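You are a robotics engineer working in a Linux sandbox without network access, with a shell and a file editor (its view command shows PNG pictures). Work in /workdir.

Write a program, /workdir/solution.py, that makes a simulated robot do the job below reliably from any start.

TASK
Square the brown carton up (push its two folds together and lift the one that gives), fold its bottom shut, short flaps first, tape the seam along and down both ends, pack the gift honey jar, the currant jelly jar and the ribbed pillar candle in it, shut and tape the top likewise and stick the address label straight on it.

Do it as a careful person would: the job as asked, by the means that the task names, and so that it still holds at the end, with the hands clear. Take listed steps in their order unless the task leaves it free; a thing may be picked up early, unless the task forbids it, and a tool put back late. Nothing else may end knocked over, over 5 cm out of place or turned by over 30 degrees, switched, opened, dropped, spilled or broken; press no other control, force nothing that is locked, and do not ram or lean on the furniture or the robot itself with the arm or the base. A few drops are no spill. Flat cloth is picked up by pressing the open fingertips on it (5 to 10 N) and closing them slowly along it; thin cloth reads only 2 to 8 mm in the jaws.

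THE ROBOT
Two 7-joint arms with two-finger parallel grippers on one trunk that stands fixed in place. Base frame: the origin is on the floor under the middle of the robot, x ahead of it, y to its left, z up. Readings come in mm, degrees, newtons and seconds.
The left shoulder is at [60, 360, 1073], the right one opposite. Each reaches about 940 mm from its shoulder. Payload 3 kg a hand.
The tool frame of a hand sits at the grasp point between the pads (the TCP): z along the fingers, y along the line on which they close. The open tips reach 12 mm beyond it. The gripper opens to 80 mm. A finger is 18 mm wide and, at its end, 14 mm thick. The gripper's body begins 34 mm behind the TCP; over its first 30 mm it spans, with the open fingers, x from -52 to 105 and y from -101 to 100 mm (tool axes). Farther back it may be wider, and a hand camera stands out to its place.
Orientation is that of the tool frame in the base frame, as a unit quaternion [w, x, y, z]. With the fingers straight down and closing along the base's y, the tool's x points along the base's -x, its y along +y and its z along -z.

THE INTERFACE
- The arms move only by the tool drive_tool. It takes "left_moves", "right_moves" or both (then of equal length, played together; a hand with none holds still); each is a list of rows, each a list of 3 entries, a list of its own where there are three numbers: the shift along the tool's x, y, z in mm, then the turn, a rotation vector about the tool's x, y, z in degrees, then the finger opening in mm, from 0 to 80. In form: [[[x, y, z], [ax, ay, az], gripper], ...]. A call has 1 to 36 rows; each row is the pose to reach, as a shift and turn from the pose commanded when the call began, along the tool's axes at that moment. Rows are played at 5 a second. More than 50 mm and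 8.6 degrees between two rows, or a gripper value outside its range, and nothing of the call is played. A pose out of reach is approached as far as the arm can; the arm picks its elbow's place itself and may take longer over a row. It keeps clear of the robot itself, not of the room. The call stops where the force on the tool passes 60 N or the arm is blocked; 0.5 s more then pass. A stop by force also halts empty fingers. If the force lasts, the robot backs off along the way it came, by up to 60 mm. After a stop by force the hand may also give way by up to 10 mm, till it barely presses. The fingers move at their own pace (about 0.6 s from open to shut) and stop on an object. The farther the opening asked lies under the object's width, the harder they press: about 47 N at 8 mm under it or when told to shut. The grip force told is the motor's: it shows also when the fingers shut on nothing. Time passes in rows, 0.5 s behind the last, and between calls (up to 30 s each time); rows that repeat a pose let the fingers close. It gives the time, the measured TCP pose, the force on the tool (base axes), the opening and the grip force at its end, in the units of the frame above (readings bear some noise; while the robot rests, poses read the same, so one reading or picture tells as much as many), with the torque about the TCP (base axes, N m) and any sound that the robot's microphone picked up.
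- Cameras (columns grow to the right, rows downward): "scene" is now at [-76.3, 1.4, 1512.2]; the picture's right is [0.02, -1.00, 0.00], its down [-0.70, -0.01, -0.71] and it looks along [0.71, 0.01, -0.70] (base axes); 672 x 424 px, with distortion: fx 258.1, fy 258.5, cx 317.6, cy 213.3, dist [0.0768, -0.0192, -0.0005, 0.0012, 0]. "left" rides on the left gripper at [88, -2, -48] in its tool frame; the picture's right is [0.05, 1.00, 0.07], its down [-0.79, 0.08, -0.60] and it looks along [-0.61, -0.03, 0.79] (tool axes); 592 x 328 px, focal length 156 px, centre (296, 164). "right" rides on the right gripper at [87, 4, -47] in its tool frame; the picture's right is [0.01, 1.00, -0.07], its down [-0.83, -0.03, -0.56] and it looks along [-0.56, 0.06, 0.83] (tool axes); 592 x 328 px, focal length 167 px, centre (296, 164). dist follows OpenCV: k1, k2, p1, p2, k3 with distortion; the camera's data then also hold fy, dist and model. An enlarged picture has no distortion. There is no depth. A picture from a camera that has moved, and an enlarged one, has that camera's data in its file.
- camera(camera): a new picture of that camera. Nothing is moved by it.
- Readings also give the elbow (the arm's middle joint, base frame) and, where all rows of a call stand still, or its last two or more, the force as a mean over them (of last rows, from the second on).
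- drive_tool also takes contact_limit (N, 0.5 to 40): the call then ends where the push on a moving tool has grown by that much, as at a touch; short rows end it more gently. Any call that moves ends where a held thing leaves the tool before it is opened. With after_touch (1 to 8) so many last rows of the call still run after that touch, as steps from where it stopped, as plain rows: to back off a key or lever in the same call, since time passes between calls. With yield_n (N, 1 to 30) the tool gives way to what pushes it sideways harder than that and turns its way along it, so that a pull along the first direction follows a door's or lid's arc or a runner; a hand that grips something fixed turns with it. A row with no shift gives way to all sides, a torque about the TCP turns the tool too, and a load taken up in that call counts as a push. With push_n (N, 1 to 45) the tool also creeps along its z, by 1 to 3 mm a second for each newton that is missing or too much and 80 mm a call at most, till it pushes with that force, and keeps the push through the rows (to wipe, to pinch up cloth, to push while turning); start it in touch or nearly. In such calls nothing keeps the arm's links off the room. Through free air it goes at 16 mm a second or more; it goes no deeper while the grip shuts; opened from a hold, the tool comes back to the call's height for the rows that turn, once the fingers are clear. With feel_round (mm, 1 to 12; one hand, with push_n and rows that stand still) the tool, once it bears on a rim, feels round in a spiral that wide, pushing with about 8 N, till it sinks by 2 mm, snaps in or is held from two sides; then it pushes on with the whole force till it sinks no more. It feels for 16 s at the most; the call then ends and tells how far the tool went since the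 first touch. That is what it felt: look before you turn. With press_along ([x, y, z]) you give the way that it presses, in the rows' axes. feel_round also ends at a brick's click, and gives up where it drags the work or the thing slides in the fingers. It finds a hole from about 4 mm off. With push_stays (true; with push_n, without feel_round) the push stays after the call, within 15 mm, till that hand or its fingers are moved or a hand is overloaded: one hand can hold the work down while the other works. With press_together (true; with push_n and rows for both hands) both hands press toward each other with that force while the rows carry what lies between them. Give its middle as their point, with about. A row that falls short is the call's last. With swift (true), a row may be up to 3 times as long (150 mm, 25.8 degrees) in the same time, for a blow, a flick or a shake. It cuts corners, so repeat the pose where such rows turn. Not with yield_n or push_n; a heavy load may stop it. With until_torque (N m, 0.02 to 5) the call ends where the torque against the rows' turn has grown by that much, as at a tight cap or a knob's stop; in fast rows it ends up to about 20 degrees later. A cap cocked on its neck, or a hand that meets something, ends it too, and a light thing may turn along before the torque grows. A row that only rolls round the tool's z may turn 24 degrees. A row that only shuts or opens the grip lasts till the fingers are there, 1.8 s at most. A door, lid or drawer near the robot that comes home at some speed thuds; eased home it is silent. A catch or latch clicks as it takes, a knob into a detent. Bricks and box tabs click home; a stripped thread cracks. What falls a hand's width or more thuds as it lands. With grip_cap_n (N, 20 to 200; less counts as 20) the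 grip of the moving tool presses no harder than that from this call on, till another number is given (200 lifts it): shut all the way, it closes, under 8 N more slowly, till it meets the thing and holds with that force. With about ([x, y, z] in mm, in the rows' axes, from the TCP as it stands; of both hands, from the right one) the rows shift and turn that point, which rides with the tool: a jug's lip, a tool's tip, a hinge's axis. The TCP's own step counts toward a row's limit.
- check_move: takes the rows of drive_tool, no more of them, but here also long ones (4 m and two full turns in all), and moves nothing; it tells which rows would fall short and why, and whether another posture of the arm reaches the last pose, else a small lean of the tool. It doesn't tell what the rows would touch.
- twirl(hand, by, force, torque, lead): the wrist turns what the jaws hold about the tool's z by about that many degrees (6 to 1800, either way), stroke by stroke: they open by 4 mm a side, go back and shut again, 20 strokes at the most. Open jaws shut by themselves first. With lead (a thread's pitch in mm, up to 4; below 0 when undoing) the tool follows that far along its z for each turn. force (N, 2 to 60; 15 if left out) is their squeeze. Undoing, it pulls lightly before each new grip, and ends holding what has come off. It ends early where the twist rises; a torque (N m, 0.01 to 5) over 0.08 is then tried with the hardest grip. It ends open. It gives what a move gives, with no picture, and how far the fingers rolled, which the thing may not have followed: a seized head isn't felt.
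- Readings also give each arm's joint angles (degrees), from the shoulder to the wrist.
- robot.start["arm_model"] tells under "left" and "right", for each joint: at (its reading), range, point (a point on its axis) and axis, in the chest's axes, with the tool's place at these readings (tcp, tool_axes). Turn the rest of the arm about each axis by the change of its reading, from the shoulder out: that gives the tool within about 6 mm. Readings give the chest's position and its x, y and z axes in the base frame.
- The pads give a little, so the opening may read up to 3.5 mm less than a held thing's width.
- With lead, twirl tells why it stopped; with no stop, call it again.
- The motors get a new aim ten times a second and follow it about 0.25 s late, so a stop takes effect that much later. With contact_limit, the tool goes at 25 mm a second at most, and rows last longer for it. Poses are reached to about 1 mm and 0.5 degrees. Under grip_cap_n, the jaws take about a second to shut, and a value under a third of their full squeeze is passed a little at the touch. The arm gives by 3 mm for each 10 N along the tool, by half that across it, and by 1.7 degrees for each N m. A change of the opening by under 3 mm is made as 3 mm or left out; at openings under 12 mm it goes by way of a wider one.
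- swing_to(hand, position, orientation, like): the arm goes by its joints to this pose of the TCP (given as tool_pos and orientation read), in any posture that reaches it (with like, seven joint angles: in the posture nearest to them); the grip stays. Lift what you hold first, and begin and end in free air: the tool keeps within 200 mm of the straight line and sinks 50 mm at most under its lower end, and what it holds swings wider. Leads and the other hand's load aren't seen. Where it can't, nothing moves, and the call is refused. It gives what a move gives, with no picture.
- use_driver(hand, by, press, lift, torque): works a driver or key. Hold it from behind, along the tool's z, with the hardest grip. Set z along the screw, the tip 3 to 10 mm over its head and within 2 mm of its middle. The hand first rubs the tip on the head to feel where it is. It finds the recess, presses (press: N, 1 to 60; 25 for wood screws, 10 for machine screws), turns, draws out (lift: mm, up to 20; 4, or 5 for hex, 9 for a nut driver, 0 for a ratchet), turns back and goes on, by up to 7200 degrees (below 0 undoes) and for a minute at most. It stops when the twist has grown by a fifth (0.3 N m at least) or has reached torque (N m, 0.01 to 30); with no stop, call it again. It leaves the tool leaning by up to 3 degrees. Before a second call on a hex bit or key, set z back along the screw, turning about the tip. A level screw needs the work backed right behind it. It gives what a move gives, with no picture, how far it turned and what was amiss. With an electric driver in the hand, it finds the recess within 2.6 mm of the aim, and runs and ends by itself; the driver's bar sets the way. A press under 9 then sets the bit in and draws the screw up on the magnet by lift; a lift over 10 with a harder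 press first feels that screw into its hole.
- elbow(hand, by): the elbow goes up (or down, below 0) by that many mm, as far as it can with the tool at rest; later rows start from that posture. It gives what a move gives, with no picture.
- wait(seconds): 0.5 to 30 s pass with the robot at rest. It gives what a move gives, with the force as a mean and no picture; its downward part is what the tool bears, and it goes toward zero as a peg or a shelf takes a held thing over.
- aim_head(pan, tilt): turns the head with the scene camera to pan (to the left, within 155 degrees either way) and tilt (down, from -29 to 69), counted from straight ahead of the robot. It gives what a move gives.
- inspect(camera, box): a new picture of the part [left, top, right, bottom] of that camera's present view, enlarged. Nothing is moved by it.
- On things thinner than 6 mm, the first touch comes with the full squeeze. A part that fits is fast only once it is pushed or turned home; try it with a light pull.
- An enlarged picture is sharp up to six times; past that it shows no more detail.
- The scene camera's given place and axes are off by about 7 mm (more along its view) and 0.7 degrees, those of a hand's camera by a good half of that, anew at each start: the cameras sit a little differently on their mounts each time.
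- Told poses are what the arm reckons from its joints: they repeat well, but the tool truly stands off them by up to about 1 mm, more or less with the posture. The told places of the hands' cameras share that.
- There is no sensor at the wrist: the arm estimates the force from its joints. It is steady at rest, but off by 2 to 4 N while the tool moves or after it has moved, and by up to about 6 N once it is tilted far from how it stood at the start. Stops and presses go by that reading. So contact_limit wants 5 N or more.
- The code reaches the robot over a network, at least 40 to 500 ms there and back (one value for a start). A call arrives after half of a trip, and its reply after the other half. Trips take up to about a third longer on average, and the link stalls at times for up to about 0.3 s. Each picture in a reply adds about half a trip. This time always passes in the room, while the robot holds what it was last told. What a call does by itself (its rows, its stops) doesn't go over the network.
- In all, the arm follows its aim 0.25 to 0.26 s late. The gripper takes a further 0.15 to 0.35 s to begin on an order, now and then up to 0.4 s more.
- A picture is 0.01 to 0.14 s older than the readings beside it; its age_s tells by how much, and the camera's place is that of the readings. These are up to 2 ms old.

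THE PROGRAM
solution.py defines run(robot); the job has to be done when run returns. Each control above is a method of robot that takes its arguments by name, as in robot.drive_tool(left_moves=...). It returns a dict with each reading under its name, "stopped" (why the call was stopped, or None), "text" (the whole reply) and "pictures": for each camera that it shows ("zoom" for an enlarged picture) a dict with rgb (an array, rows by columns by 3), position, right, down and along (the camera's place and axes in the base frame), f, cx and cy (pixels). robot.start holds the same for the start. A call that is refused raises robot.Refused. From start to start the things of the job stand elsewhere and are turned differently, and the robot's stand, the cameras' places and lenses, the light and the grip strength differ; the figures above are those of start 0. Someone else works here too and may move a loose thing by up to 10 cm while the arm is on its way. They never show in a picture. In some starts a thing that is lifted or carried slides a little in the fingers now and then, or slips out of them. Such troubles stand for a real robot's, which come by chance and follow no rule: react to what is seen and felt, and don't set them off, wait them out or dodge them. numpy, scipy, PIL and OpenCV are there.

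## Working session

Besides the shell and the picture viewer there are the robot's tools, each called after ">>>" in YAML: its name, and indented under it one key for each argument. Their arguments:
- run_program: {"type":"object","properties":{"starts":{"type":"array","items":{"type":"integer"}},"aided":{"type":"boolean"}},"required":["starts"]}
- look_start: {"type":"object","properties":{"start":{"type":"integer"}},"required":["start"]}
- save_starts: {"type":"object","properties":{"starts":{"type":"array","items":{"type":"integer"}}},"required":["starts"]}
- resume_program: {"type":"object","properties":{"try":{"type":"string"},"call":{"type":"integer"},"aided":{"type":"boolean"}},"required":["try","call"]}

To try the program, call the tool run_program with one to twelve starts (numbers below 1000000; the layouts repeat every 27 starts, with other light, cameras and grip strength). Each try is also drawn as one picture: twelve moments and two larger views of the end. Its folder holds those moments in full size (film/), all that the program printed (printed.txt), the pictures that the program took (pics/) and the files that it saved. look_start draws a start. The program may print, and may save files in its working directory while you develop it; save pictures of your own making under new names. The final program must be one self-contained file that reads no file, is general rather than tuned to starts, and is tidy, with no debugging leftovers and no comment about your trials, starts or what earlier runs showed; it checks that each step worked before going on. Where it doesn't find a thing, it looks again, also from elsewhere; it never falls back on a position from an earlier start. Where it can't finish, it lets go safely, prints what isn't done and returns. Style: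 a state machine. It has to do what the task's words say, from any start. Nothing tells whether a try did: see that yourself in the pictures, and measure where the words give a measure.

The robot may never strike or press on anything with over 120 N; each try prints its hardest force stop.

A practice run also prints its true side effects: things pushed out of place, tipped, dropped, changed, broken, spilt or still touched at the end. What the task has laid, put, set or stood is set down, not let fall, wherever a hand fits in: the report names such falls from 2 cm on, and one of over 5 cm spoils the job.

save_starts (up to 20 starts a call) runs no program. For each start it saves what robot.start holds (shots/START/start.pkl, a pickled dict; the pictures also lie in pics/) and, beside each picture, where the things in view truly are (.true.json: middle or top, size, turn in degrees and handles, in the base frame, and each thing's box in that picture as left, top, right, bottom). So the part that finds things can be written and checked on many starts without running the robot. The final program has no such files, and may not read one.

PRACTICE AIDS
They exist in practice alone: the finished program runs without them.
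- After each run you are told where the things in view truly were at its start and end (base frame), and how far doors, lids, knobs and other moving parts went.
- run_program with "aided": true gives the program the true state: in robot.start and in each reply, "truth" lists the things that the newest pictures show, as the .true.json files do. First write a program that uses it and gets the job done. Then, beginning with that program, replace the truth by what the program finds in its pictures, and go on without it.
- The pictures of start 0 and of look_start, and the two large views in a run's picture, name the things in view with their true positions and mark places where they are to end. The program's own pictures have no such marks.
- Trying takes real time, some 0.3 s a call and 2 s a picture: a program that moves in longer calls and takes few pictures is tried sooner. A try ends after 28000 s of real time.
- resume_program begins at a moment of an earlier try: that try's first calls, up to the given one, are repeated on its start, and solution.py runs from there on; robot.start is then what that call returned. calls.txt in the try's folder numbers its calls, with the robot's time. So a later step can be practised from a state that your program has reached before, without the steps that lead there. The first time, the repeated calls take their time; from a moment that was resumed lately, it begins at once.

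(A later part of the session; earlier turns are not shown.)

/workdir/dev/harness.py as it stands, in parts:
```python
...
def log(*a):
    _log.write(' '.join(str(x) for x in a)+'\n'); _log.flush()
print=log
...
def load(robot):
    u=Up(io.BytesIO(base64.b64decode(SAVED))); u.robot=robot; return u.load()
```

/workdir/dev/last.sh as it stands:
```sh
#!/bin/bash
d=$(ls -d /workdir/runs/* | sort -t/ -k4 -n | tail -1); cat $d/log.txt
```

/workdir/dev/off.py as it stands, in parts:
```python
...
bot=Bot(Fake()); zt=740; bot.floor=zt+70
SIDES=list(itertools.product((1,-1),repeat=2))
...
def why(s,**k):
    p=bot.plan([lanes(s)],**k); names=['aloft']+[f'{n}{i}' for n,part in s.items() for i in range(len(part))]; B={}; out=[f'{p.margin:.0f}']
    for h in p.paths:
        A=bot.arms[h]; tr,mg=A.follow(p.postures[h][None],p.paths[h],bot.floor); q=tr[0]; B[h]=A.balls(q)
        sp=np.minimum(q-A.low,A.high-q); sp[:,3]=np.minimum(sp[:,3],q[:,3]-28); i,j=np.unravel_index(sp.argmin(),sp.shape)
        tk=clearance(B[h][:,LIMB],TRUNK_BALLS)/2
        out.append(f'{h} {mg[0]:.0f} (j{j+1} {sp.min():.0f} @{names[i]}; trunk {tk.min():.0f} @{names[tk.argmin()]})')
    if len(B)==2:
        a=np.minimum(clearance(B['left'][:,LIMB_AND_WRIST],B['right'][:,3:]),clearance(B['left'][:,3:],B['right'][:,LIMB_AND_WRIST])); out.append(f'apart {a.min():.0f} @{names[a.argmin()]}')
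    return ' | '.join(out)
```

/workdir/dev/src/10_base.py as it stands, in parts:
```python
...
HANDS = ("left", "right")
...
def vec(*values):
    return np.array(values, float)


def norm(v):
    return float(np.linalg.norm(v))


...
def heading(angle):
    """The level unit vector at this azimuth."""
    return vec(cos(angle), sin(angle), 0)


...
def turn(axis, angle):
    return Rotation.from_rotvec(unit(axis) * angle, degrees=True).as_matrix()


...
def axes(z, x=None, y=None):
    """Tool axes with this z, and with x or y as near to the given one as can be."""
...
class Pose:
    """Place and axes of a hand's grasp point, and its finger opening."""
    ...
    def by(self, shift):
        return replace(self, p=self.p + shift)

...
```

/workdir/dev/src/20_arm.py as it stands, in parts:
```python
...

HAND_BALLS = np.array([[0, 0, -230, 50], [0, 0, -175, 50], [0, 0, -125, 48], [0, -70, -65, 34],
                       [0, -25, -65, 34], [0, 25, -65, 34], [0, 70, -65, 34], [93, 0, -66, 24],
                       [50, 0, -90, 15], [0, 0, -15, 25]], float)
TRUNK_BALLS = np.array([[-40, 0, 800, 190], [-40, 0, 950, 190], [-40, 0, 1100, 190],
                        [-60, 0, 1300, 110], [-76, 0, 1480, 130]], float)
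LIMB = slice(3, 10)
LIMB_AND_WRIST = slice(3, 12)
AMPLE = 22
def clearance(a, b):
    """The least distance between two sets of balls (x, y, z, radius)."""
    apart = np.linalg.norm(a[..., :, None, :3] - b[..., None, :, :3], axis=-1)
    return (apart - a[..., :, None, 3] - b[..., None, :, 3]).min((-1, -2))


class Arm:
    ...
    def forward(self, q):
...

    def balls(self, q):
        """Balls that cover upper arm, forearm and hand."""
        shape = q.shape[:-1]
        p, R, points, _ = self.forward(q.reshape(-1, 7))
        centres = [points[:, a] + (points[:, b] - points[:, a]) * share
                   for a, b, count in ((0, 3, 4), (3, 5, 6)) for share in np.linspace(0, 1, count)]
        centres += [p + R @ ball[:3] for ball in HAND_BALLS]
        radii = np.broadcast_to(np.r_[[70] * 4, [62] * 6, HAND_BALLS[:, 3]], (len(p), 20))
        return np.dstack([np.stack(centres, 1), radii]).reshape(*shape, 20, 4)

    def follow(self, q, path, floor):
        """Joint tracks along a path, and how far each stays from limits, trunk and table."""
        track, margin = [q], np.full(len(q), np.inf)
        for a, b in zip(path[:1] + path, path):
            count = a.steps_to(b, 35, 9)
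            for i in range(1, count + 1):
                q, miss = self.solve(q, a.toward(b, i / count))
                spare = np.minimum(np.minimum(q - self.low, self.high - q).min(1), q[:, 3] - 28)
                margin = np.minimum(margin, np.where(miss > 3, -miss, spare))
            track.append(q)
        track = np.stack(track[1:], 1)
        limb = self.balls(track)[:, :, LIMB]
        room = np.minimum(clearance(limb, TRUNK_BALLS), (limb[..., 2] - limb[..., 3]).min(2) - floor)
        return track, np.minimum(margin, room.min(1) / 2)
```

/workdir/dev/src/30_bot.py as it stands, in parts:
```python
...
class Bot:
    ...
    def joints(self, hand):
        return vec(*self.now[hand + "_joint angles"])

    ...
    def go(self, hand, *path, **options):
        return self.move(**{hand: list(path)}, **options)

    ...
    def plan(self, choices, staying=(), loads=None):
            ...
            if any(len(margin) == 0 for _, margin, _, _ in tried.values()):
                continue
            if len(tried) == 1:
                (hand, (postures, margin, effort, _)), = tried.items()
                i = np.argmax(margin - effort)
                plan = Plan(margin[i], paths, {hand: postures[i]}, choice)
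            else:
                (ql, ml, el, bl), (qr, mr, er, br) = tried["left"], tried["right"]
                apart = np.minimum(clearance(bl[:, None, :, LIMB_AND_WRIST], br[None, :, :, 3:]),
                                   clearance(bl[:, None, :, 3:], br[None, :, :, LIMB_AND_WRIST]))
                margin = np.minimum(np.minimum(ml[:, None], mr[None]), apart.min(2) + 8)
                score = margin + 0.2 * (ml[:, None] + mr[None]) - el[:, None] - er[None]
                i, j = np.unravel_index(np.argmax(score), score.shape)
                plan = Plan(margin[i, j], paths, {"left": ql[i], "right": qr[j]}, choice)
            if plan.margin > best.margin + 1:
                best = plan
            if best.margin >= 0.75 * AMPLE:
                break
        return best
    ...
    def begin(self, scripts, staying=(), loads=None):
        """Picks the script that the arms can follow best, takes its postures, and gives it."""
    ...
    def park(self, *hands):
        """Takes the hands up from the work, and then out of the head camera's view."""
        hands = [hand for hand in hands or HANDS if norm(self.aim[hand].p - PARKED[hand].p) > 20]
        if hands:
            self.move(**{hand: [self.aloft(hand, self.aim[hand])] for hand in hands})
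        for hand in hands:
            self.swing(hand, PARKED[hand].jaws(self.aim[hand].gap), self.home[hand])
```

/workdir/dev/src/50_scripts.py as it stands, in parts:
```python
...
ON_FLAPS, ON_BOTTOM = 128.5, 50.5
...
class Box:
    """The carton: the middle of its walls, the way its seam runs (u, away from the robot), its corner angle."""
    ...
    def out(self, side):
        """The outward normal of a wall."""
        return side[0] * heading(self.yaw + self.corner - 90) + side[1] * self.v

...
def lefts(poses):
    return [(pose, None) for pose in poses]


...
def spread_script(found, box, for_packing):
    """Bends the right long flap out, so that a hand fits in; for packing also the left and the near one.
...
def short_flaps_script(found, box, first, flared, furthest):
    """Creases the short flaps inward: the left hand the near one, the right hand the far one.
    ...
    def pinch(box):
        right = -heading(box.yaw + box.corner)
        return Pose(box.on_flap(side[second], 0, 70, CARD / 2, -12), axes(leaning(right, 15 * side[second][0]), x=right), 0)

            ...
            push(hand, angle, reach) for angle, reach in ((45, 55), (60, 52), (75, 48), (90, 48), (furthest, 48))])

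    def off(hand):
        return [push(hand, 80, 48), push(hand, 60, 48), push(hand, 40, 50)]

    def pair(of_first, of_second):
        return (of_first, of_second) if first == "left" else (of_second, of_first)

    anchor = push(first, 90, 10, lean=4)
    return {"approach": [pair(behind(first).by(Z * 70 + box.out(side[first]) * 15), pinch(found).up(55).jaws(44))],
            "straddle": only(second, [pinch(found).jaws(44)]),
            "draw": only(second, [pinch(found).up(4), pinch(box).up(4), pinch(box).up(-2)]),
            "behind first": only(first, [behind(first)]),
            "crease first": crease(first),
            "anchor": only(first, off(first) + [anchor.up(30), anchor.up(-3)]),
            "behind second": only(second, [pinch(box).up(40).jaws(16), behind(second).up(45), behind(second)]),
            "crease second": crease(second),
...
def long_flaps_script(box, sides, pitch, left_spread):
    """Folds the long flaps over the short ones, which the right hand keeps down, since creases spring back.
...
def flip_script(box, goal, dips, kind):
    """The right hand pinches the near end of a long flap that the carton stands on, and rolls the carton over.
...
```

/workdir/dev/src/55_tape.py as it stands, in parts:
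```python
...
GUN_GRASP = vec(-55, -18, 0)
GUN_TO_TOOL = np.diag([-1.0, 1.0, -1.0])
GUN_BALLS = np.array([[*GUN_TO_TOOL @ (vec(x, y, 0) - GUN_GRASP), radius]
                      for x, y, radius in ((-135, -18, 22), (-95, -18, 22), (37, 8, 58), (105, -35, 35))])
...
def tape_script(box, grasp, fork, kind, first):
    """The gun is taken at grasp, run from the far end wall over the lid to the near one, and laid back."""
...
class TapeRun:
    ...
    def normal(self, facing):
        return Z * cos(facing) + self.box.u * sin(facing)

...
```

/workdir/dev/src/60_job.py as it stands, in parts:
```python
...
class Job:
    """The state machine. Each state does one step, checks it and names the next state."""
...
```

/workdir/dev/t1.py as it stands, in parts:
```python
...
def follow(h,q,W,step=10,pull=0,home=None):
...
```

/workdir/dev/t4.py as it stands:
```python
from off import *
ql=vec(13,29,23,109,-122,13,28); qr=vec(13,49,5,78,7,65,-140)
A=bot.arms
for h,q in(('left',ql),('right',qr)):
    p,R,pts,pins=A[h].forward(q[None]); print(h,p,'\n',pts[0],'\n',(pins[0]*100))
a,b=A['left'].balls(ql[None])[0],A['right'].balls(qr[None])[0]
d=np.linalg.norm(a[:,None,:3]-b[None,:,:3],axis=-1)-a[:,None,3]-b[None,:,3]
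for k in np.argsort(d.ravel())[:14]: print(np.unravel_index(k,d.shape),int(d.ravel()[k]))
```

View /tmp/m.png

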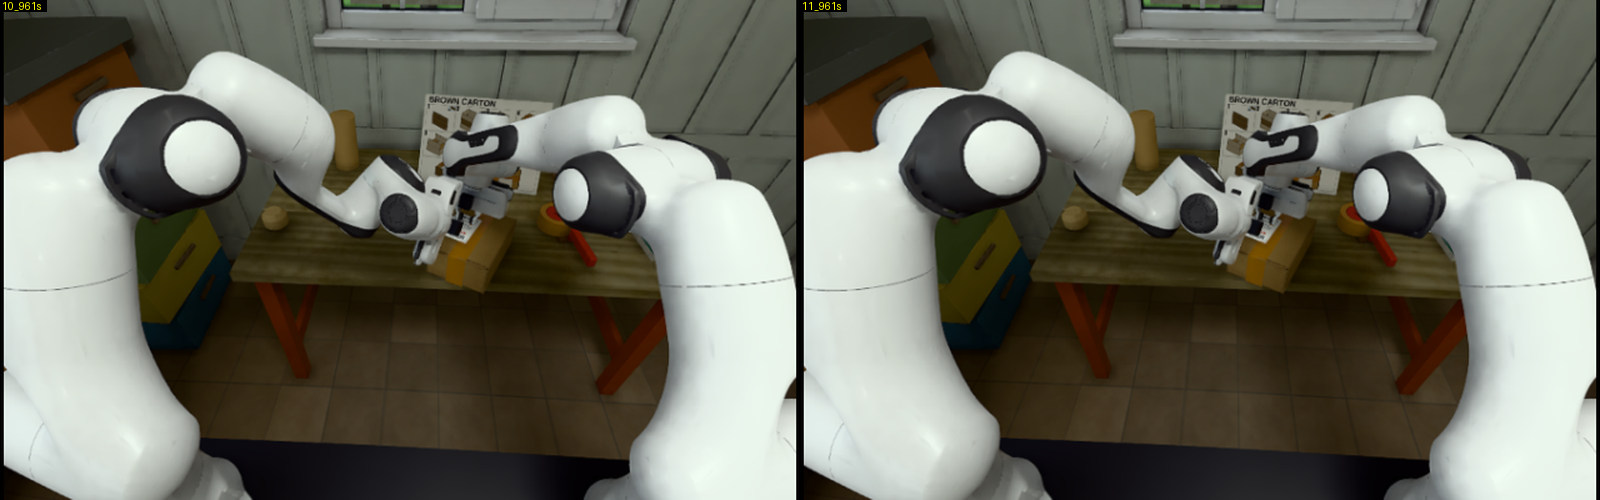

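```bash
cd /workdir/dev; python - <<'E'
import re
f='src/20_arm.py'; s=open(f).read()
s=s.replace('''HAND_BALLS = np.array([[0, 0, -230, 50], [0, 0, -175, 50], [0, 0, -125, 48], [0, -70, -65, 34],
                       [0, -25, -65, 34], [0, 25, -65, 34], [0, 70, -65, 34], [93, 0, -66, 24],
                       [50, 0, -90, 15], [0, 0, -15, 25]], float)''','''HAND_BALLS = np.array([[0, 0, -238, 52], [0, 0, -185, 50], [0, 0, -130, 48], [0, -68, -115, 26], [0, -72, -65, 32],
                       [0, -25, -65, 34], [0, 25, -65, 34], [0, 72, -65, 32], [93, 0, -66, 24],
                       [50, 0, -90, 15], [0, 0, -15, 25]], float)
FOREARM_BALLS = np.array([[-310, 0, 60], [-235, 0, 60], [-180, 50, 50], [-125, 85, 36], [-65, 90, 38],
                          [0, 72, 60], [0, 0, 55]], float)''')
s=s.replace('''LIMB = slice(3, 10)
LIMB_AND_WRIST = slice(3, 12)''','''LIMB, LIMB_AND_WRIST = slice(0, 9), slice(0, 11)''')
a=s.index('    def balls'); b=s.index('    def follow')
s=s[:a]+'''    def balls(self, q):
        """Balls that cover elbow, forearm and hand."""
        shape = q.shape[:-1]
        p, R, points, pins = self.forward(q.reshape(-1, 7))
        elbow, wrist = points[:, 3], points[:, 5]
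        outward = pins[:, 4] * np.sign(((wrist - elbow) * pins[:, 4]).sum(1, keepdims=True))
        centres = [elbow + pins[:, 3] * aside for aside in (-50, 50)]
        centres += [wrist + outward * along + pins[:, 5] * aside for along, aside, _ in FOREARM_BALLS]
        centres += [p + R @ ball[:3] for ball in HAND_BALLS]
        radii = np.broadcast_to(np.r_[60, 60, FOREARM_BALLS[:, 2], HAND_BALLS[:, 3]], (len(p), len(centres)))
        return np.dstack([np.stack(centres, 1), radii]).reshape(*shape, -1, 4)

'''+s[b:]
open(f,'w').write(s)
f='src/30_bot.py'; s=open(f).read()
s=s.replace("br[None, :, :, 3:])","br[None])").replace("clearance(bl[:, None, :, 3:], br","clearance(bl[:, None], br").replace("apart.min(2) + 8)","(apart.min(2) - 10) / 2)")
open(f,'w').write(s)
f='off.py'; s=open(f).read(); s=s.replace("[:,3:]",""); open(f,'w').write(s)
E
python t4.py | tail -14 | head -3
cat > t3.py <<'E'
from off import *
zt=735; bot.floor=zt+60
def allm(x,y,yaw,full=False):
    f=why if full else m
    B=Box(vec(x,y,zt+ON_FLAPS),yaw); T=Box(vec(x,y,zt+ON_BOTTOM),yaw); out={}
    G=turn(Z,8); gp=vec(791,-439,0)+G@GUN_GRASP; gp[2]=zt+28; gun=Pose(gp,G@GUN_TO_TOOL,0)
    for tag,b,top in(('B',B,False),('T',T,True)):
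        out[tag+' spread']=[f(spread_script(b,b,top))]
        out[tag+' short']=[f(short_flaps_script(b,b,h,top,108)) for h in HANDS]
        out[tag+' long']=[f(long_flaps_script(b,s,p,top)) for p in(0,) for s in SIDES]
        fork=long_flaps_script(b,SIDES[0],0,top)['fork'][-1][0]
        out[tag+' tape']=[f(tape_script(b,gun,fork,k,0),loads={'right':GUN_BALLS}) for k in(0,1,-1)]
    out['flip']=[f(flip_script(B,Box(vec(x,y-40,zt+ON_BOTTOM),-20),(16,0),k)) for k in(0,1,-1)]
    return out
if __name__=='__main__':
    t=time.time()
    for k,v in allm(665,-150,-24,True).items(): print(k,*v,sep='\n    ')
    print(time.time()-t)
E
python t3.py
```

```text
(np.int64(16), np.int64(7)) 1
(np.int64(16), np.int64(6)) 21
(np.int64(15), np.int64(7)) 42
B spread
    12 | left 44 (j4 44 @leave0; trunk 67 @bend right5) | right 57 (j4 57 @bend right7; trunk 108 @aloft) | apart 34 @enter0
B short
    -4 | left 12 (j7 12 @leave3; trunk 25 @crease first7) | right 44 (j4 44 @behind second1; trunk 96 @aloft) | apart 2 @crease first0
    -12 | left 13 (j7 13 @leave3; trunk 20 @crease second7) | right 36 (j4 36 @draw1; trunk 100 @aloft) | apart -14 @crease first7
B long
    6 | left 53 (j4 53 @aloft; trunk 56 @leave0) | right 46 (j2 49 @fork1; trunk 114 @aloft) | apart 22 @fold left4
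    1 | left 53 (j4 53 @aloft; trunk 56 @leave0) | right 52 (j4 52 @behind right0; trunk 87 @keep0) | apart 13 @release1
    6 | left 27 (j2 27 @fold right7; trunk 82 @leave1) | right 46 (j2 49 @fork1; trunk 114 @aloft) | apart 22 @fold left4
    1 | left 27 (j2 27 @fold right7; trunk 82 @leave1) | right 52 (j4 52 @behind right0; trunk 87 @keep0) | apart 13 @release1
B tape
    17 | left 38 (j4 38 @aloft; trunk 60 @lift0) | right 17 (j4 17 @finish3; trunk 101 @finish3) | apart 73 @start2
    17 | left 38 (j4 38 @aloft; trunk 60 @lift0) | right 17 (j4 17 @finish3; trunk 101 @finish3) | apart 73 @start2
    17 | left 36 (j2 36 @lay0; trunk 60 @lift0) | right 17 (j4 17 @finish3; trunk 101 @finish3) | apart 73 @start2
T spread
    10 | left 50 (j2 50 @bend left8; trunk 64 @off left5) | right 48 (j4 48 @leave2; trunk 108 @aloft) | apart 30 @off left4
T short
    -3 | left 12 (j7 12 @approach0; trunk 16 @crease first7) | right 50 (j4 50 @behind second1; trunk 96 @aloft) | apart 5 @crease first0
    -12 | left 13 (j7 13 @leave3; trunk 15 @crease second7) | right 43 (j4 43 @draw2; trunk 100 @aloft) | apart -15 @crease first7
T long
    6 | left 46 (j2 51 @fold right9; trunk 46 @leave1) | right 41 (j2 41 @fork0; trunk 109 @aloft) | apart 22 @fold left8
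    5 | left 46 (j2 51 @fold right9; trunk 46 @leave1) | right 50 (j4 50 @behind right0; trunk 94 @keep0) | apart 20 @fold left7
    6 | left 21 (j2 21 @fold right6; trunk 74 @leave0) | right 41 (j2 41 @fork0; trunk 109 @aloft) | apart 22 @fold left8
    5 | left 21 (j2 21 @fold right6; trunk 74 @leave0) | right 50 (j4 50 @behind right0; trunk 94 @keep0) | apart 20 @fold left7
T tape
    19 | left 38 (j4 38 @aloft; trunk 55 @start2) | right 19 (j4 19 @finish2; trunk 110 @finish2) | apart 73 @start2
    19 | left 38 (j4 38 @aloft; trunk 55 @start2) | right 19 (j4 19 @finish2; trunk 110 @finish2) | apart 73 @start2
    19 | left 24 (j2 24 @finish5; trunk 55 @start2) | right 19 (j4 19 @finish2; trunk 110 @finish2) | apart 73 @start2
flip
    6 | left 45 (j4 45 @clear0; trunk 73 @reach0) | right 6 (j7 6 @leave1; trunk 44 @aloft) | apart 106 @approach0
    6 | left 47 (j4 47 @clear0; trunk 87 @aloft) | right 6 (j7 6 @leave1; trunk 44 @aloft) | apart 108 @approach0
    6 | left 25 (j2 25 @reach0; trunk 145 @clear0) | right 6 (j7 6 @leave1; trunk 44 @aloft) | apart 121 @approach0
9.051087856292725
```

```bash
cd /workdir/dev; python - <<'E'
f='off.py'; s=open(f).read()
a=s.index("        a=np.minimum(clearance(B"); b=s.index("    return ' | '")
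s=s[:a]+'''        L,R=B['left'],B['right']; d=np.linalg.norm(L[:,:,None,:3]-R[:,None,:,:3],axis=-1)-L[:,:,None,3]-R[:,None,:,3]; hh=d[:,11:,11:].min(); d[:,11:,11:]=999
        i,a,b=np.unravel_index(d.argmin(),d.shape); out.append(f'apart {d.min():.0f} @{names[i]} {BN[a]}/{BN[b]} hh {hh:.0f}')
'''+s[b:]+"BN='elb elb f310 f235 f180 plate plate wside wrist top l7 flange knob end- body body end+ cam bracket fingers'.split()\n"
open(f,'w').write(s)
E
cat > t4.py <<'E'
from off import *
zt=735; bot.floor=zt+60
for y in(-110,-150,-200):
  for yaw in(-15,-24,-32):
    b=Box(vec(665,y,zt+ON_FLAPS),yaw)
    for h in HANDS: print(y,yaw,h,why(short_flaps_script(b,b,h,False,112)))
E
python t4.py; grep -h "stand\|==" ../runs/057*/log.txt ../runs/062*/log.txt | head -20
```

```text
-110 -15 left -4 | left 3 (j7 3 @anchor2; trunk 26 @crease first7) | right 33 (j4 33 @behind second1; trunk 95 @aloft) | apart 2 @crease first0 top/plate hh 33
-110 -15 right -12 | left 5 (j7 8 @leave3; trunk 5 @crease second7) | right 20 (j4 20 @draw2; trunk 98 @aloft) | apart -15 @crease first7 knob/wside hh 28
-110 -24 left -1 | left 15 (j7 15 @leave3; trunk 30 @crease first7) | right 41 (j4 41 @behind second1; trunk 93 @aloft) | apart 9 @crease first0 top/plate hh 33
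-110 -24 right -10 | left 14 (j7 14 @leave3; trunk 27 @crease second7) | right 32 (j4 32 @draw1; trunk 97 @aloft) | apart -10 @crease first7 knob/wside hh 28
-110 -32 left 6 | left 22 (j7 22 @leave3; trunk 50 @crease first7) | right 48 (j4 48 @behind second1; trunk 92 @aloft) | apart 21 @draw2 knob/wside hh 33
-110 -32 right -5 | left 22 (j7 22 @leave3; trunk 46 @crease second7) | right 41 (j4 41 @draw0; trunk 97 @aloft) | apart -0 @crease first7 knob/wside hh 28
-150 -15 left -8 | left 0 (j7 0 @anchor2; trunk 21 @crease first7) | right 37 (j4 37 @behind second1; trunk 98 @aloft) | apart -5 @crease first0 top/plate hh 33
-150 -15 right -15 | left 1 (j7 1 @leave3; trunk 14 @crease second7) | right 26 (j4 26 @draw1; trunk 99 @aloft) | apart -21 @crease first7 knob/wside hh 28
-150 -24 left -4 | left 12 (j7 12 @leave3; trunk 24 @crease first7) | right 44 (j4 44 @behind second1; trunk 96 @aloft) | apart 2 @crease first0 top/plate hh 33
-150 -24 right -13 | left 13 (j7 13 @leave3; trunk 20 @crease second7) | right 36 (j4 36 @draw1; trunk 100 @aloft) | apart -15 @crease first7 knob/wside hh 28
-150 -32 left 3 | left 21 (j7 21 @leave3; trunk 33 @crease first7) | right 51 (j4 51 @behind second1; trunk 95 @aloft) | apart 16 @crease first0 top/plate hh 33
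-150 -32 right -8 | left 22 (j7 22 @leave3; trunk 28 @crease second7) | right 44 (j4 44 @draw2; trunk 100 @aloft) | apart -6 @crease first7 knob/wside hh 28
-200 -15 left -16 | left -12 (j7 0 @approach0; trunk 6 @crease first7) | right 41 (j4 41 @behind second1; trunk 101 @aloft) | apart -21 @crease first0 top/plate hh 33
-200 -15 right -16 | left -5 (j7 2 @leave3; trunk -5 @crease second7) | right 31 (j4 31 @draw1; trunk 103 @aloft) | apart -22 @crease first7 knob/wside hh 28
-200 -24 left -7 | left 9 (j7 9 @anchor2; trunk 17 @crease first7) | right 47 (j4 47 @behind second1; trunk 100 @aloft) | apart -4 @crease first0 top/plate hh 33
-200 -24 right -15 | left 10 (j7 10 @leave3; trunk 10 @crease second7) | right 39 (j4 39 @draw1; trunk 103 @aloft) | apart -19 @crease first7 knob/wside hh 28
-200 -32 left -2 | left 20 (j7 20 @leave3; trunk 20 @crease first7) | right 52 (j4 52 @behind second1; trunk 99 @aloft) | apart 6 @crease first0 top/plate hh 33
-200 -32 right -12 | left 19 (j7 19 @leave3; trunk 20 @crease second7) | right 46 (j4 46 @draw0; trunk 104 @aloft) | apart -13 @crease first7 knob/wside hh 28
== spread @30 t=71
    stand  ('626,-220,859', -24.0, 90) ('660,-146,901', -24.0)
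== fold_short @50 t=116
    stand frontB=-74 ('630,-224,859', -22.0, 90) ('661,-149,901', -22.0)
== fold_long @74 t=172
    stand frontB=-73 ('636,-218,859', -21.0, 90) ('665,-141,901', -21.0)
== fold_short @297 t=659
    stand backT=-68 ('694,-85,780', -26.0, 90) 
== fold_long @322 t=726
    stand  ('698,-74,780', -26.0, 90) ('663,-148,738', -26.0)
== fetch_gun @353 t=792
    stand backB=90 backT=90 frontB=90 frontT=90 leftB=90 leftT=90 leftW=88 rightB=90 rightT=90 ('704,-77,780', -28.0, 90) ('666,-150,738', -28.0)
== tape_start @363 t=815
== tape_finish @381 t=849
== tape_cut @396 t=879
== return_gun @399 t=883
== take_label @407 t=911
```

```bash
cd /workdir/dev; cp x.py bak/x_label.py; cat > x.py <<'E'
import re,json
def survey(s):
    bot=s.bot; bot.park(); rng=np.random.default_rng(1); out=[]
    bot.go('right',Pose(vec(700,-120,1000),axes(-Z,y=Y),40))
    for k in range(12):
        R=turn(heading(rng.uniform(0,360)),rng.uniform(0,30))@axes(-Z,y=heading(90+[0,60,-60,120,-120,150][k%6]))
        P=Pose(vec(520,330,1050),R,40)
        try: bot.begin([{'a':lefts([P])}]); bot.go('left',P,hold=1)
        except Trouble as e: log(e); continue
        qr,ql=bot.joints('right'),bot.joints('left'); BR=bot.arms['right'].balls(qr[None])[0]; BL=bot.arms['left'].balls(ql[None])[0]
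        for j in range(16):
            i,m=rng.choice([7,9,9,10,11,12,12,13,16,17]),rng.choice([4,5,6,7,7,9,10,13,16])
            d=BR[m,:3]-BL[i,:3]+rng.normal(0,25,3); n=36
            rows=[[(P.R.T@d*t).tolist(),[0,0,0],40] for t in np.linspace(.3,1,n)]
            o=bot.robot.check_move(left_moves=rows)
            out.append(dict(ql=ql.tolist(),qr=qr.tolist(),d=d.tolist(),p=P.p.tolist(),R=P.R.tolist(),text=o['text']))
    json.dump(out,open('probe.json','w')); log(out[0]['text'][:1500])
    return 'done'
Job.survey=survey
E
python b.py
```

```text
(no output)
```

>>> run_program:
  starts: [9]
  aided: true

```text
start 9: the program ran to its end; ended at 101 s after 223 calls; force stops 0; side effects: none; picture: runs/066_start9/film.png
truly, at the start (base frame, mm): gift honey jar middle [807.0, 313.0, 765.0], turned -30.0 degrees; brown carton inside top [646.0, -42.0, 814.0], turned -86.0 degrees; currant jelly jar middle [709.0, 159.0, 765.0], turned -72.0 degrees; ribbed pillar candle middle [638.0, 315.0, 760.0], turned -141.0 degrees; address label middle [903.0, 125.0, 805.0], turned -94.0 degrees; brown carton front bottom flap middle [599.0, -45.0, 732.0], turned to 0.0 degrees (shut 90.0, open 0.0); brown carton left bottom flap middle [601.0, -15.0, 739.0], turned to 0.0 degrees (shut 90.0, open 0.0); brown carton back bottom flap middle [611.0, -205.0, 741.0], turned to 0.0 degrees (shut 90.0, open 0.0); brown carton left wall middle [686.0, -9.0, 739.0], turned to 2.0 degrees (shut 90.0, open 0.0); brown carton back wall middle [699.0, -198.0, 741.0], turned to 178.0 degrees (shut 90.0, open 0.0); brown carton left top flap middle [770.0, -3.0, 739.0], turned to 0.0 degrees (shut 90.0, open 0.0); brown carton front top flap middle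 [776.0, -32.0, 732.0], turned to 0.0 degrees (shut 90.0, open 0.0); brown carton back top flap middle [788.0, -192.0, 741.0], turned to 0.0 degrees (shut 90.0, open 0.0); parcel string ball middle [789.0, 449.0, 760.0], turned -117.0 degrees
truly, at the end (base frame, mm): brown carton middle [688.0, -39.0, 732.0], turned -86.0 degrees; gift honey jar middle [807.0, 313.0, 765.0], turned -30.0 degrees; brown carton inside top [646.0, -42.0, 814.0], turned -86.0 degrees; currant jelly jar middle [709.0, 159.0, 765.0], turned -72.0 degrees; ribbed pillar candle middle [638.0, 315.0, 760.0], turned -141.0 degrees; address label middle [903.0, 125.0, 805.0], turned -94.0 degrees; brown carton back wall middle [699.0, -198.0, 741.0], turned to 178.0 degrees (shut 90.0, open 0.0); brown carton back top flap middle [788.0, -192.0, 741.0], turned to 0.0 degrees (shut 90.0, open 0.0); brown carton left wall middle [686.0, -9.0, 739.0], turned to 2.0 degrees (shut 90.0, open 0.0); brown carton back bottom flap middle [611.0, -205.0, 741.0], turned to 0.0 degrees (shut 90.0, open 0.0); brown carton front top flap middle [776.0, -32.0, 732.0], turned to 0.0 degrees (shut 90.0, open 0.0); brown carton left top flap middle [770.0, -3.0, 739.0], turned to 0.0 degrees (shut 90.0, open 0.0); brown carton front bottom flap middle [599.0, -45.0, 732.0], turned to 0.0 degrees (shut 90.0, open 0.0); brown carton left bottom flap middle [601.0, -15.0, 739.0], turned to 0.0 degrees (shut 90.0, open 0.0); brown carton right bottom flap middle [617.0, -235.0, 735.0], turned to -0.0 degrees (shut 90.0, open 0.0); label feeder middle [929.0, 123.0, 768.0], turned -94.0 degrees
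truly, parts that move: brown carton front bottom flap turns from 90 (shut) to 0 (open) degrees: 0 at the start, 0 to 0 on the way, 0 at the end; brown carton left bottom flap turns from 90 (shut) to 0 (open) degrees: 0 at the start, 0 to 0 on the way, 0 at the end; brown carton back bottom flap turns from 90 (shut) to 0 (open) degrees: 0 at the start, 0 to 0 on the way, 0 at the end; brown carton left wall turns from 90 (shut) to 0 (open) degrees: 2 at the start, 2 to 2 on the way, 2 at the end; brown carton back wall turns from 90 (shut) to 0 (open) degrees: 178 at the start, 178 to 178 on the way, 178 at the end; brown carton left top flap turns from 90 (shut) to 0 (open) degrees: 0 at the start, 0 to 0 on the way, 0 at the end; brown carton front top flap turns from 90 (shut) to 0 (open) degrees: 0 at the start, 0 to 0 on the way, 0 at the end; brown carton back top flap turns from 90 (shut) to 0 (open) degrees: 0 at the start, 0 to 0 on the way, 0 at the end
```

```bash
cd /workdir/dev; ./last.sh | cut -c1-900
```

```text
== survey @0 t=0
left hand would fall short: row 15, 16, 17, 18, 19, 20, 21, 22, 23, 24, 25, 26, 27, 28, 29, 30, 31, 32, 33, 34, 35, 36 (row 15: the arm would meet the other arm; short by 11.0 mm and 0.0 degrees; no clear posture reaches the last pose from here)
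== done @29 t=98
    end leftW=2 ('688,-39,732', -86.0, 0) ('646,-42,814', -86.0)
```

```bash
cd /workdir/dev; cat > t4.py <<'E'
from off import *
import json,re,collections
D=json.load(open('/workdir/runs/066_start9/probe.json')); res=collections.defaultdict(list)
for e in D:
    mm=re.search(r'row (\d+): the arm would meet the other arm; short by ([\d.]+)',e['text'])
    if not mm: res['none'].append(0); continue
    k=int(mm[1]); d=vec(*e['d']); t=np.linspace(.3,1,36)[k-1]-float(mm[2])/norm(d)
    P=Pose(vec(*e['p']),np.array(e['R']),40); tr,_=bot.arms['left'].follow(np.array([e['ql']]),[P,P.by(d*t)],0)
    L=bot.arms['left'].balls(tr[0,-1:])[0]; R=bot.arms['right'].balls(np.array([e['qr']]))[0]
    D2=np.linalg.norm(L[:,None,:3]-R[None,:,:3],axis=-1)-L[:,None,3]-R[None,:,3]; a,b=np.unravel_index(D2.argmin(),D2.shape)
    res[BN[a]+'/'+BN[b]].append(int(D2.min()))
for k,v in sorted(res.items()): print(k,sorted(v))
E
python t4.py
```

```text
body/end+ [-28]
body/wside [20, 20]
cam/end+ [-28, -26, -19, -14, -14, -4, -4, 12, 25, 27, 29, 30, 35, 35, 39]
cam/l7 [-9, 16]
cam/plate [-16, -13, -2, 0]
cam/wside [-9, -7, -6, -6, -6, -5, -5, -4, -3, -3, -2, -2, -2, -2, -1, -1, 0, 4]
end+/end+ [-40, -27, -23, -22, -20, -13, -11, -5, -3]
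end+/plate [-4]
end+/wside [-9, 2, 2, 3, 4, 4, 5, 6, 7, 8, 12]
end-/bracket [-28]
end-/end+ [-38, -37, -32, -24, -23, -22, -18, -17, -11, -9, 0, 2]
end-/l7 [23]
end-/plate [-6, -5, -1, 4]
end-/top [2]
end-/wside [-8, -3, -1, -1, 0, 1, 2, 4, 4, 5, 5, 6, 6, 7, 7, 10]
fingers/end+ [-22, -12, 112, 122]
flange/end+ [-24, -12, 0, 34]
flange/plate [-11, 3]
flange/wside [-1, 0, 0, 0, 4, 10]
knob/end+ [-43]
knob/plate [0, 1, 1, 5, 7]
knob/wside [-10, -9, -8, -7, -6, -4, 0, 2, 4, 6, 6, 12]
l7/end+ [0, 27]
l7/f180 [-6]
l7/plate [-18, -16, -12, -11, -8, 0, 21, 25]
l7/wside [-4, -4, -4, -4, -3, -3, -3, -3, -2, -2, -2, -1, -1, 42]
none [0, 0, 0, 0, 0, 0, 0, 0, 0, 0]
top/end+ [-3, 4]
top/f180 [-14]
top/plate [-20, -18, -14, -13, -13, -12, -10, -10]
top/wside [-9, -9, -9, -8, -8, -7, -6, -4, -3, -2, -1, -1, 1, 21]
```

```bash
cd /workdir/dev; sed -i 's/\[-125, 85, 36\], \[-65, 90, 38\]/[-125, 85, 32], [-65, 90, 34]/' src/20_arm.py; sed -i 's/leaning(right, 15 \* side/leaning(right, PL * side/; s/anchor = push(first, 90, 10, lean=4)/anchor = push(first, 90, 10, lean=AL)/' src/50_scripts.py
cat > t4.py <<'E'
import off
from off import *
zt=735; bot.floor=zt+60
for off.PL,off.AL in((28,4),(28,12),(35,12)):
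  for y,yaw in((-150,-24),(-150,-32),(-220,-32),(-150,-40)):
    b=Box(vec(665,y,zt+ON_FLAPS),yaw)
    for h in HANDS: print(off.PL,off.AL,y,yaw,h,why(short_flaps_script(b,b,h,False,112)))
E
python t4.py
```

```text
28 4 -150 -24 left 8 | left 12 (j7 12 @leave3; trunk 24 @crease first7) | right 44 (j4 44 @behind second1; trunk 94 @aloft) | apart 26 @crease second7 top/plate hh 37
28 4 -150 -24 right -2 | left 14 (j7 14 @leave3; trunk 15 @crease second7) | right 36 (j4 36 @draw1; trunk 100 @aloft) | apart 6 @crease first7 knob/wside hh 33
28 4 -150 -32 left 11 | left 21 (j7 21 @leave3; trunk 33 @crease first7) | right 48 (j4 48 @aloft; trunk 92 @aloft) | apart 31 @draw2 knob/wside hh 37
28 4 -150 -32 right 3 | left 22 (j7 22 @leave3; trunk 30 @crease second7) | right 44 (j4 44 @draw2; trunk 100 @aloft) | apart 15 @crease first7 end-/wside hh 33
28 4 -220 -32 left 10 | left 17 (j7 17 @leave3; trunk 21 @crease first7) | right 49 (j4 49 @aloft; trunk 99 @aloft) | apart 30 @crease first0 top/plate hh 37
28 4 -220 -32 right -2 | left 17 (j7 17 @leave3; trunk 19 @crease second7) | right 46 (j4 46 @draw1; trunk 105 @aloft) | apart 5 @crease first7 knob/wside hh 33
28 4 -150 -40 left 12 | left 24 (j7 24 @crease first7; trunk 61 @crease first7) | right 46 (j4 46 @aloft; trunk 90 @aloft) | apart 34 @draw2 knob/wside hh 37
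28 4 -150 -40 right 6 | left 27 (j7 27 @crease second7; trunk 56 @crease second7) | right 51 (j4 51 @draw0; trunk 100 @aloft) | apart 23 @crease first7 end-/wside hh 33
28 12 -150 -24 left 9 | left 9 (j7 9 @leave3; trunk 24 @crease first7) | right 44 (j4 44 @behind second1; trunk 94 @aloft) | apart 29 @crease first0 top/plate hh 37
28 12 -150 -24 right -2 | left 14 (j7 14 @leave3; trunk 15 @crease second7) | right 36 (j4 36 @draw1; trunk 100 @aloft) | apart 6 @crease first7 knob/wside hh 33
28 12 -150 -32 left 11 | left 21 (j7 21 @leave3; trunk 27 @crease first7) | right 48 (j4 48 @aloft; trunk 92 @aloft) | apart 31 @draw2 knob/wside hh 37
28 12 -150 -32 right 3 | left 22 (j7 22 @leave3; trunk 30 @crease second7) | right 44 (j4 44 @draw2; trunk 100 @aloft) | apart 15 @crease first7 end-/wside hh 33
28 12 -220 -32 left 10 | left 17 (j7 17 @leave3; trunk 17 @crease first7) | right 49 (j4 49 @aloft; trunk 99 @aloft) | apart 30 @crease first0 top/plate hh 37
28 12 -220 -32 right -2 | left 17 (j7 17 @leave3; trunk 19 @crease second7) | right 46 (j4 46 @draw1; trunk 105 @aloft) | apart 5 @crease first7 knob/wside hh 33
28 12 -150 -40 left 12 | left 24 (j7 24 @crease first7; trunk 61 @crease first7) | right 46 (j4 46 @aloft; trunk 90 @aloft) | apart 34 @draw2 knob/wside hh 37
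28 12 -150 -40 right 6 | left 27 (j7 27 @crease second7; trunk 56 @crease second7) | right 51 (j4 51 @draw0; trunk 100 @aloft) | apart 23 @crease first7 end-/wside hh 33
35 12 -150 -24 left 9 | left 9 (j7 9 @leave3; trunk 24 @crease first7) | right 44 (j4 44 @behind second1; trunk 89 @crease second6) | apart 30 @leave3 top/f180 hh 40
35 12 -150 -24 right 2 | left 13 (j7 13 @leave3; trunk 19 @crease second7) | right 36 (j4 36 @draw1; trunk 100 @aloft) | apart 15 @behind second1 knob/plate hh 35
35 12 -150 -32 left 18 | left 21 (j7 21 @leave3; trunk 27 @crease first7) | right 46 (j4 46 @aloft; trunk 87 @crease second6) | apart 46 @draw2 knob/wside hh 40
35 12 -150 -32 right 6 | left 22 (j7 22 @leave3; trunk 29 @crease second7) | right 44 (j4 44 @draw2; trunk 100 @aloft) | apart 21 @crease second0 knob/wside hh 35
35 12 -220 -32 left 17 | left 17 (j7 17 @leave3; trunk 17 @crease first7) | right 48 (j4 48 @aloft; trunk 99 @aloft) | apart 47 @crease first0 top/plate hh 40
35 12 -220 -32 right 3 | left 17 (j7 17 @leave3; trunk 20 @crease second7) | right 46 (j4 46 @draw1; trunk 105 @aloft) | apart 16 @crease first7 end-/wside hh 35
35 12 -150 -40 left 17 | left 24 (j7 24 @crease first7; trunk 61 @crease first7) | right 43 (j4 43 @aloft; trunk 85 @crease second6) | apart 44 @draw2 knob/wside hh 40
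35 12 -150 -40 right 8 | left 28 (j7 28 @leave3; trunk 54 @crease second7) | right 51 (j4 51 @draw0; trunk 100 @aloft) | apart 26 @crease second0 knob/wside hh 35
```

```bash
cd /workdir/dev; sed -i 's/leaning(right, PL \* side/leaning(right, 32 * side/; s/lean=AL)/lean=4)/' src/50_scripts.py; sed -i 's|(apart.min(2) - 10) / 2|(apart.min(2) - 2) / 2|' src/30_bot.py
cat > t4.py <<'E'
from t3 import *
for x,y,yaw in[(x,y,yaw) for x,y in((665,-150),(665,-230),(730,-150),(730,-230)) for yaw in(-24,-32,-40)]:
    o=allm(x,y,yaw); print(x,y,yaw,{k:(v if 'short' in k else max(v)) for k,v in o.items()},flush=True)
E
python t4.py & python lay.py; wait
```

```text
0 742 carton [ 763 -294] -96 hon 678,147 jel 652,-59 pil 758,200 str 819,265 add 835,16,-85
1 743 carton [ 716 -295] -92 hon 610,0 jel 874,180 pil 697,44 str 766,198 add 831,14,-125 tap 704,-648,-39
2 749 carton [ 684 -332] -98 hon 735,-83 jel 754,133 pil 701,3 str 737,223 add 849,11,-117
3 739 carton [ 695 -315] -79 hon 690,-37 jel 639,101 pil 598,13 add 861,-31,-98
4 739 carton [ 728 -287] -73 hon 625,153 jel 647,36 pil 747,155 str 755,330 add 799,15,-82
5 747 carton [ 751 -283] -103 hon 814,135 jel 656,23 pil 703,75 str 796,332 add 830,26,-85 tap 818,-624,28
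6 746 carton [ 742 -466] -71 hon 776,47 jel 683,3 pil 695,-139 str 876,200 add 871,-102,-94
7 748 carton [ 691 -312] -86 hon 621,-4 jel 726,-41 pil 714,130 add 861,44,-103 tap 716,-586,40
8 748 carton [ 704 -235] -109 hon 812,178 jel 626,36 pil 718,15 str 877,343 add 864,39,-96
9 730 carton [ 693 -118] -86 hon 807,313 jel 709,159 pil 638,315 str 789,449 add 903,125,-94
10 739 carton [ 757 -177] -85 hon 816,256 jel 730,106 pil 603,277 str 783,366 add 827,146,-86
11 730 carton [ 690 -235] -75 hon 650,47 jel 648,228 pil 624,122 str 716,402 add 855,105,-114
12 747 carton [ 664 -333] -63 hon 785,79 jel 586,-28 pil 683,98 str 728,262 add 793,-45,-93
13 737 carton [ 714 -395] -97 hon 698,105 jel 591,45 pil 569,-91 add 782,-66,-80
14 731 carton [ 742 -387] -87 hon 664,-61 jel 886,61 pil 720,119 add 851,-83,-108
15 736 carton [ 645 -193] -91 hon 637,263 jel 774,178 pil 675,74 str 806,387 add 853,103,-93
16 748 carton [ 696 -302] -116 hon 879,52 jel 790,117 pil 643,31 str 777,263 add 853,-47,-97 tap 690,-666,10
17 737 carton [ 737 -192] -81 hon 710,127 jel 751,347 pil 637,105 str 750,454 add 871,158,-89
18 738 carton [ 675 -102] -82 hon 597,284 jel 688,265 pil 762,195 str 775,404 add 863,104,-89
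19 732 carton [ 759 -304] -84 hon 690,101 jel 613,121 pil 641,-17 str 812,301 add 803,30,-90
665 -150 -24 {'B spread': 15, 'B short': [11, 5], 'B long': 10, 'B tape': 17, 'T spread': 13, 'T short': [12, 5], 'T long': 10, 'T tape': 19, 'flip': 5}
665 -150 -32 {'B spread': 22, 'B short': [17, 9], 'B long': 10, 'B tape': 8, 'T spread': 16, 'T short': [19, 9], 'T long': 10, 'T tape': 14, 'flip': 5}
665 -150 -40 {'B spread': 22, 'B short': [18, 11], 'B long': 4, 'B tape': -29, 'T spread': 22, 'T short': [19, 11], 'T long': 10, 'T tape': -25, 'flip': -15}
665 -230 -24 {'B spread': 7, 'B short': [5, 1], 'B long': 10, 'B tape': 12, 'T spread': 7, 'T short': [5, 1], 'T long': 9, 'T tape': 14, 'flip': 8}
665 -230 -32 {'B spread': 0, 'B short': [13, 4], 'B long': 10, 'B tape': 1, 'T spread': 9, 'T short': [14, 4], 'T long': 10, 'T tape': 0, 'flip': 0}
665 -230 -40 {'B spread': -13, 'B short': [17, 8], 'B long': -99, 'B tape': -26, 'T spread': 2, 'T short': [20, 8], 'T long': -99, 'T tape': -25, 'flip': -34}
730 -150 -24 {'B spread': 9, 'B short': [-7, -99], 'B long': 6, 'B tape': 12, 'T spread': 15, 'T short': [12, -99], 'T long': 8, 'T tape': 13, 'flip': 4}
730 -150 -32 {'B spread': -7, 'B short': [16, -10], 'B long': -5, 'B tape': -21, 'T spread': 13, 'T short': [16, 10], 'T long': 5, 'T tape': -19, 'flip': -27}
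730 -150 -40 {'B spread': -21, 'B short': [19, 13], 'B long': -34, 'B tape': -44, 'T spread': -17, 'T short': [19, 11], 'T long': -41, 'T tape': -40, 'flip': -72}
730 -230 -24 {'B spread': -46, 'B short': [4, -99], 'B long': -15, 'B tape': -33, 'T spread': -28, 'T short': [10, -65], 'T long': -26, 'T tape': -34, 'flip': -33}
730 -230 -32 {'B spread': -52, 'B short': [15, -58], 'B long': -38, 'B tape': -59, 'T spread': -99, 'T short': [9, 8], 'T long': -99, 'T tape': -58, 'flip': -60}
730 -230 -40 {'B spread': -64, 'B short': [17, 10], 'B long': -99, 'B tape': -85, 'T spread': -59, 'T short': [17, 8], 'T long': -99, 'T tape': -79, 'flip': -94}
```

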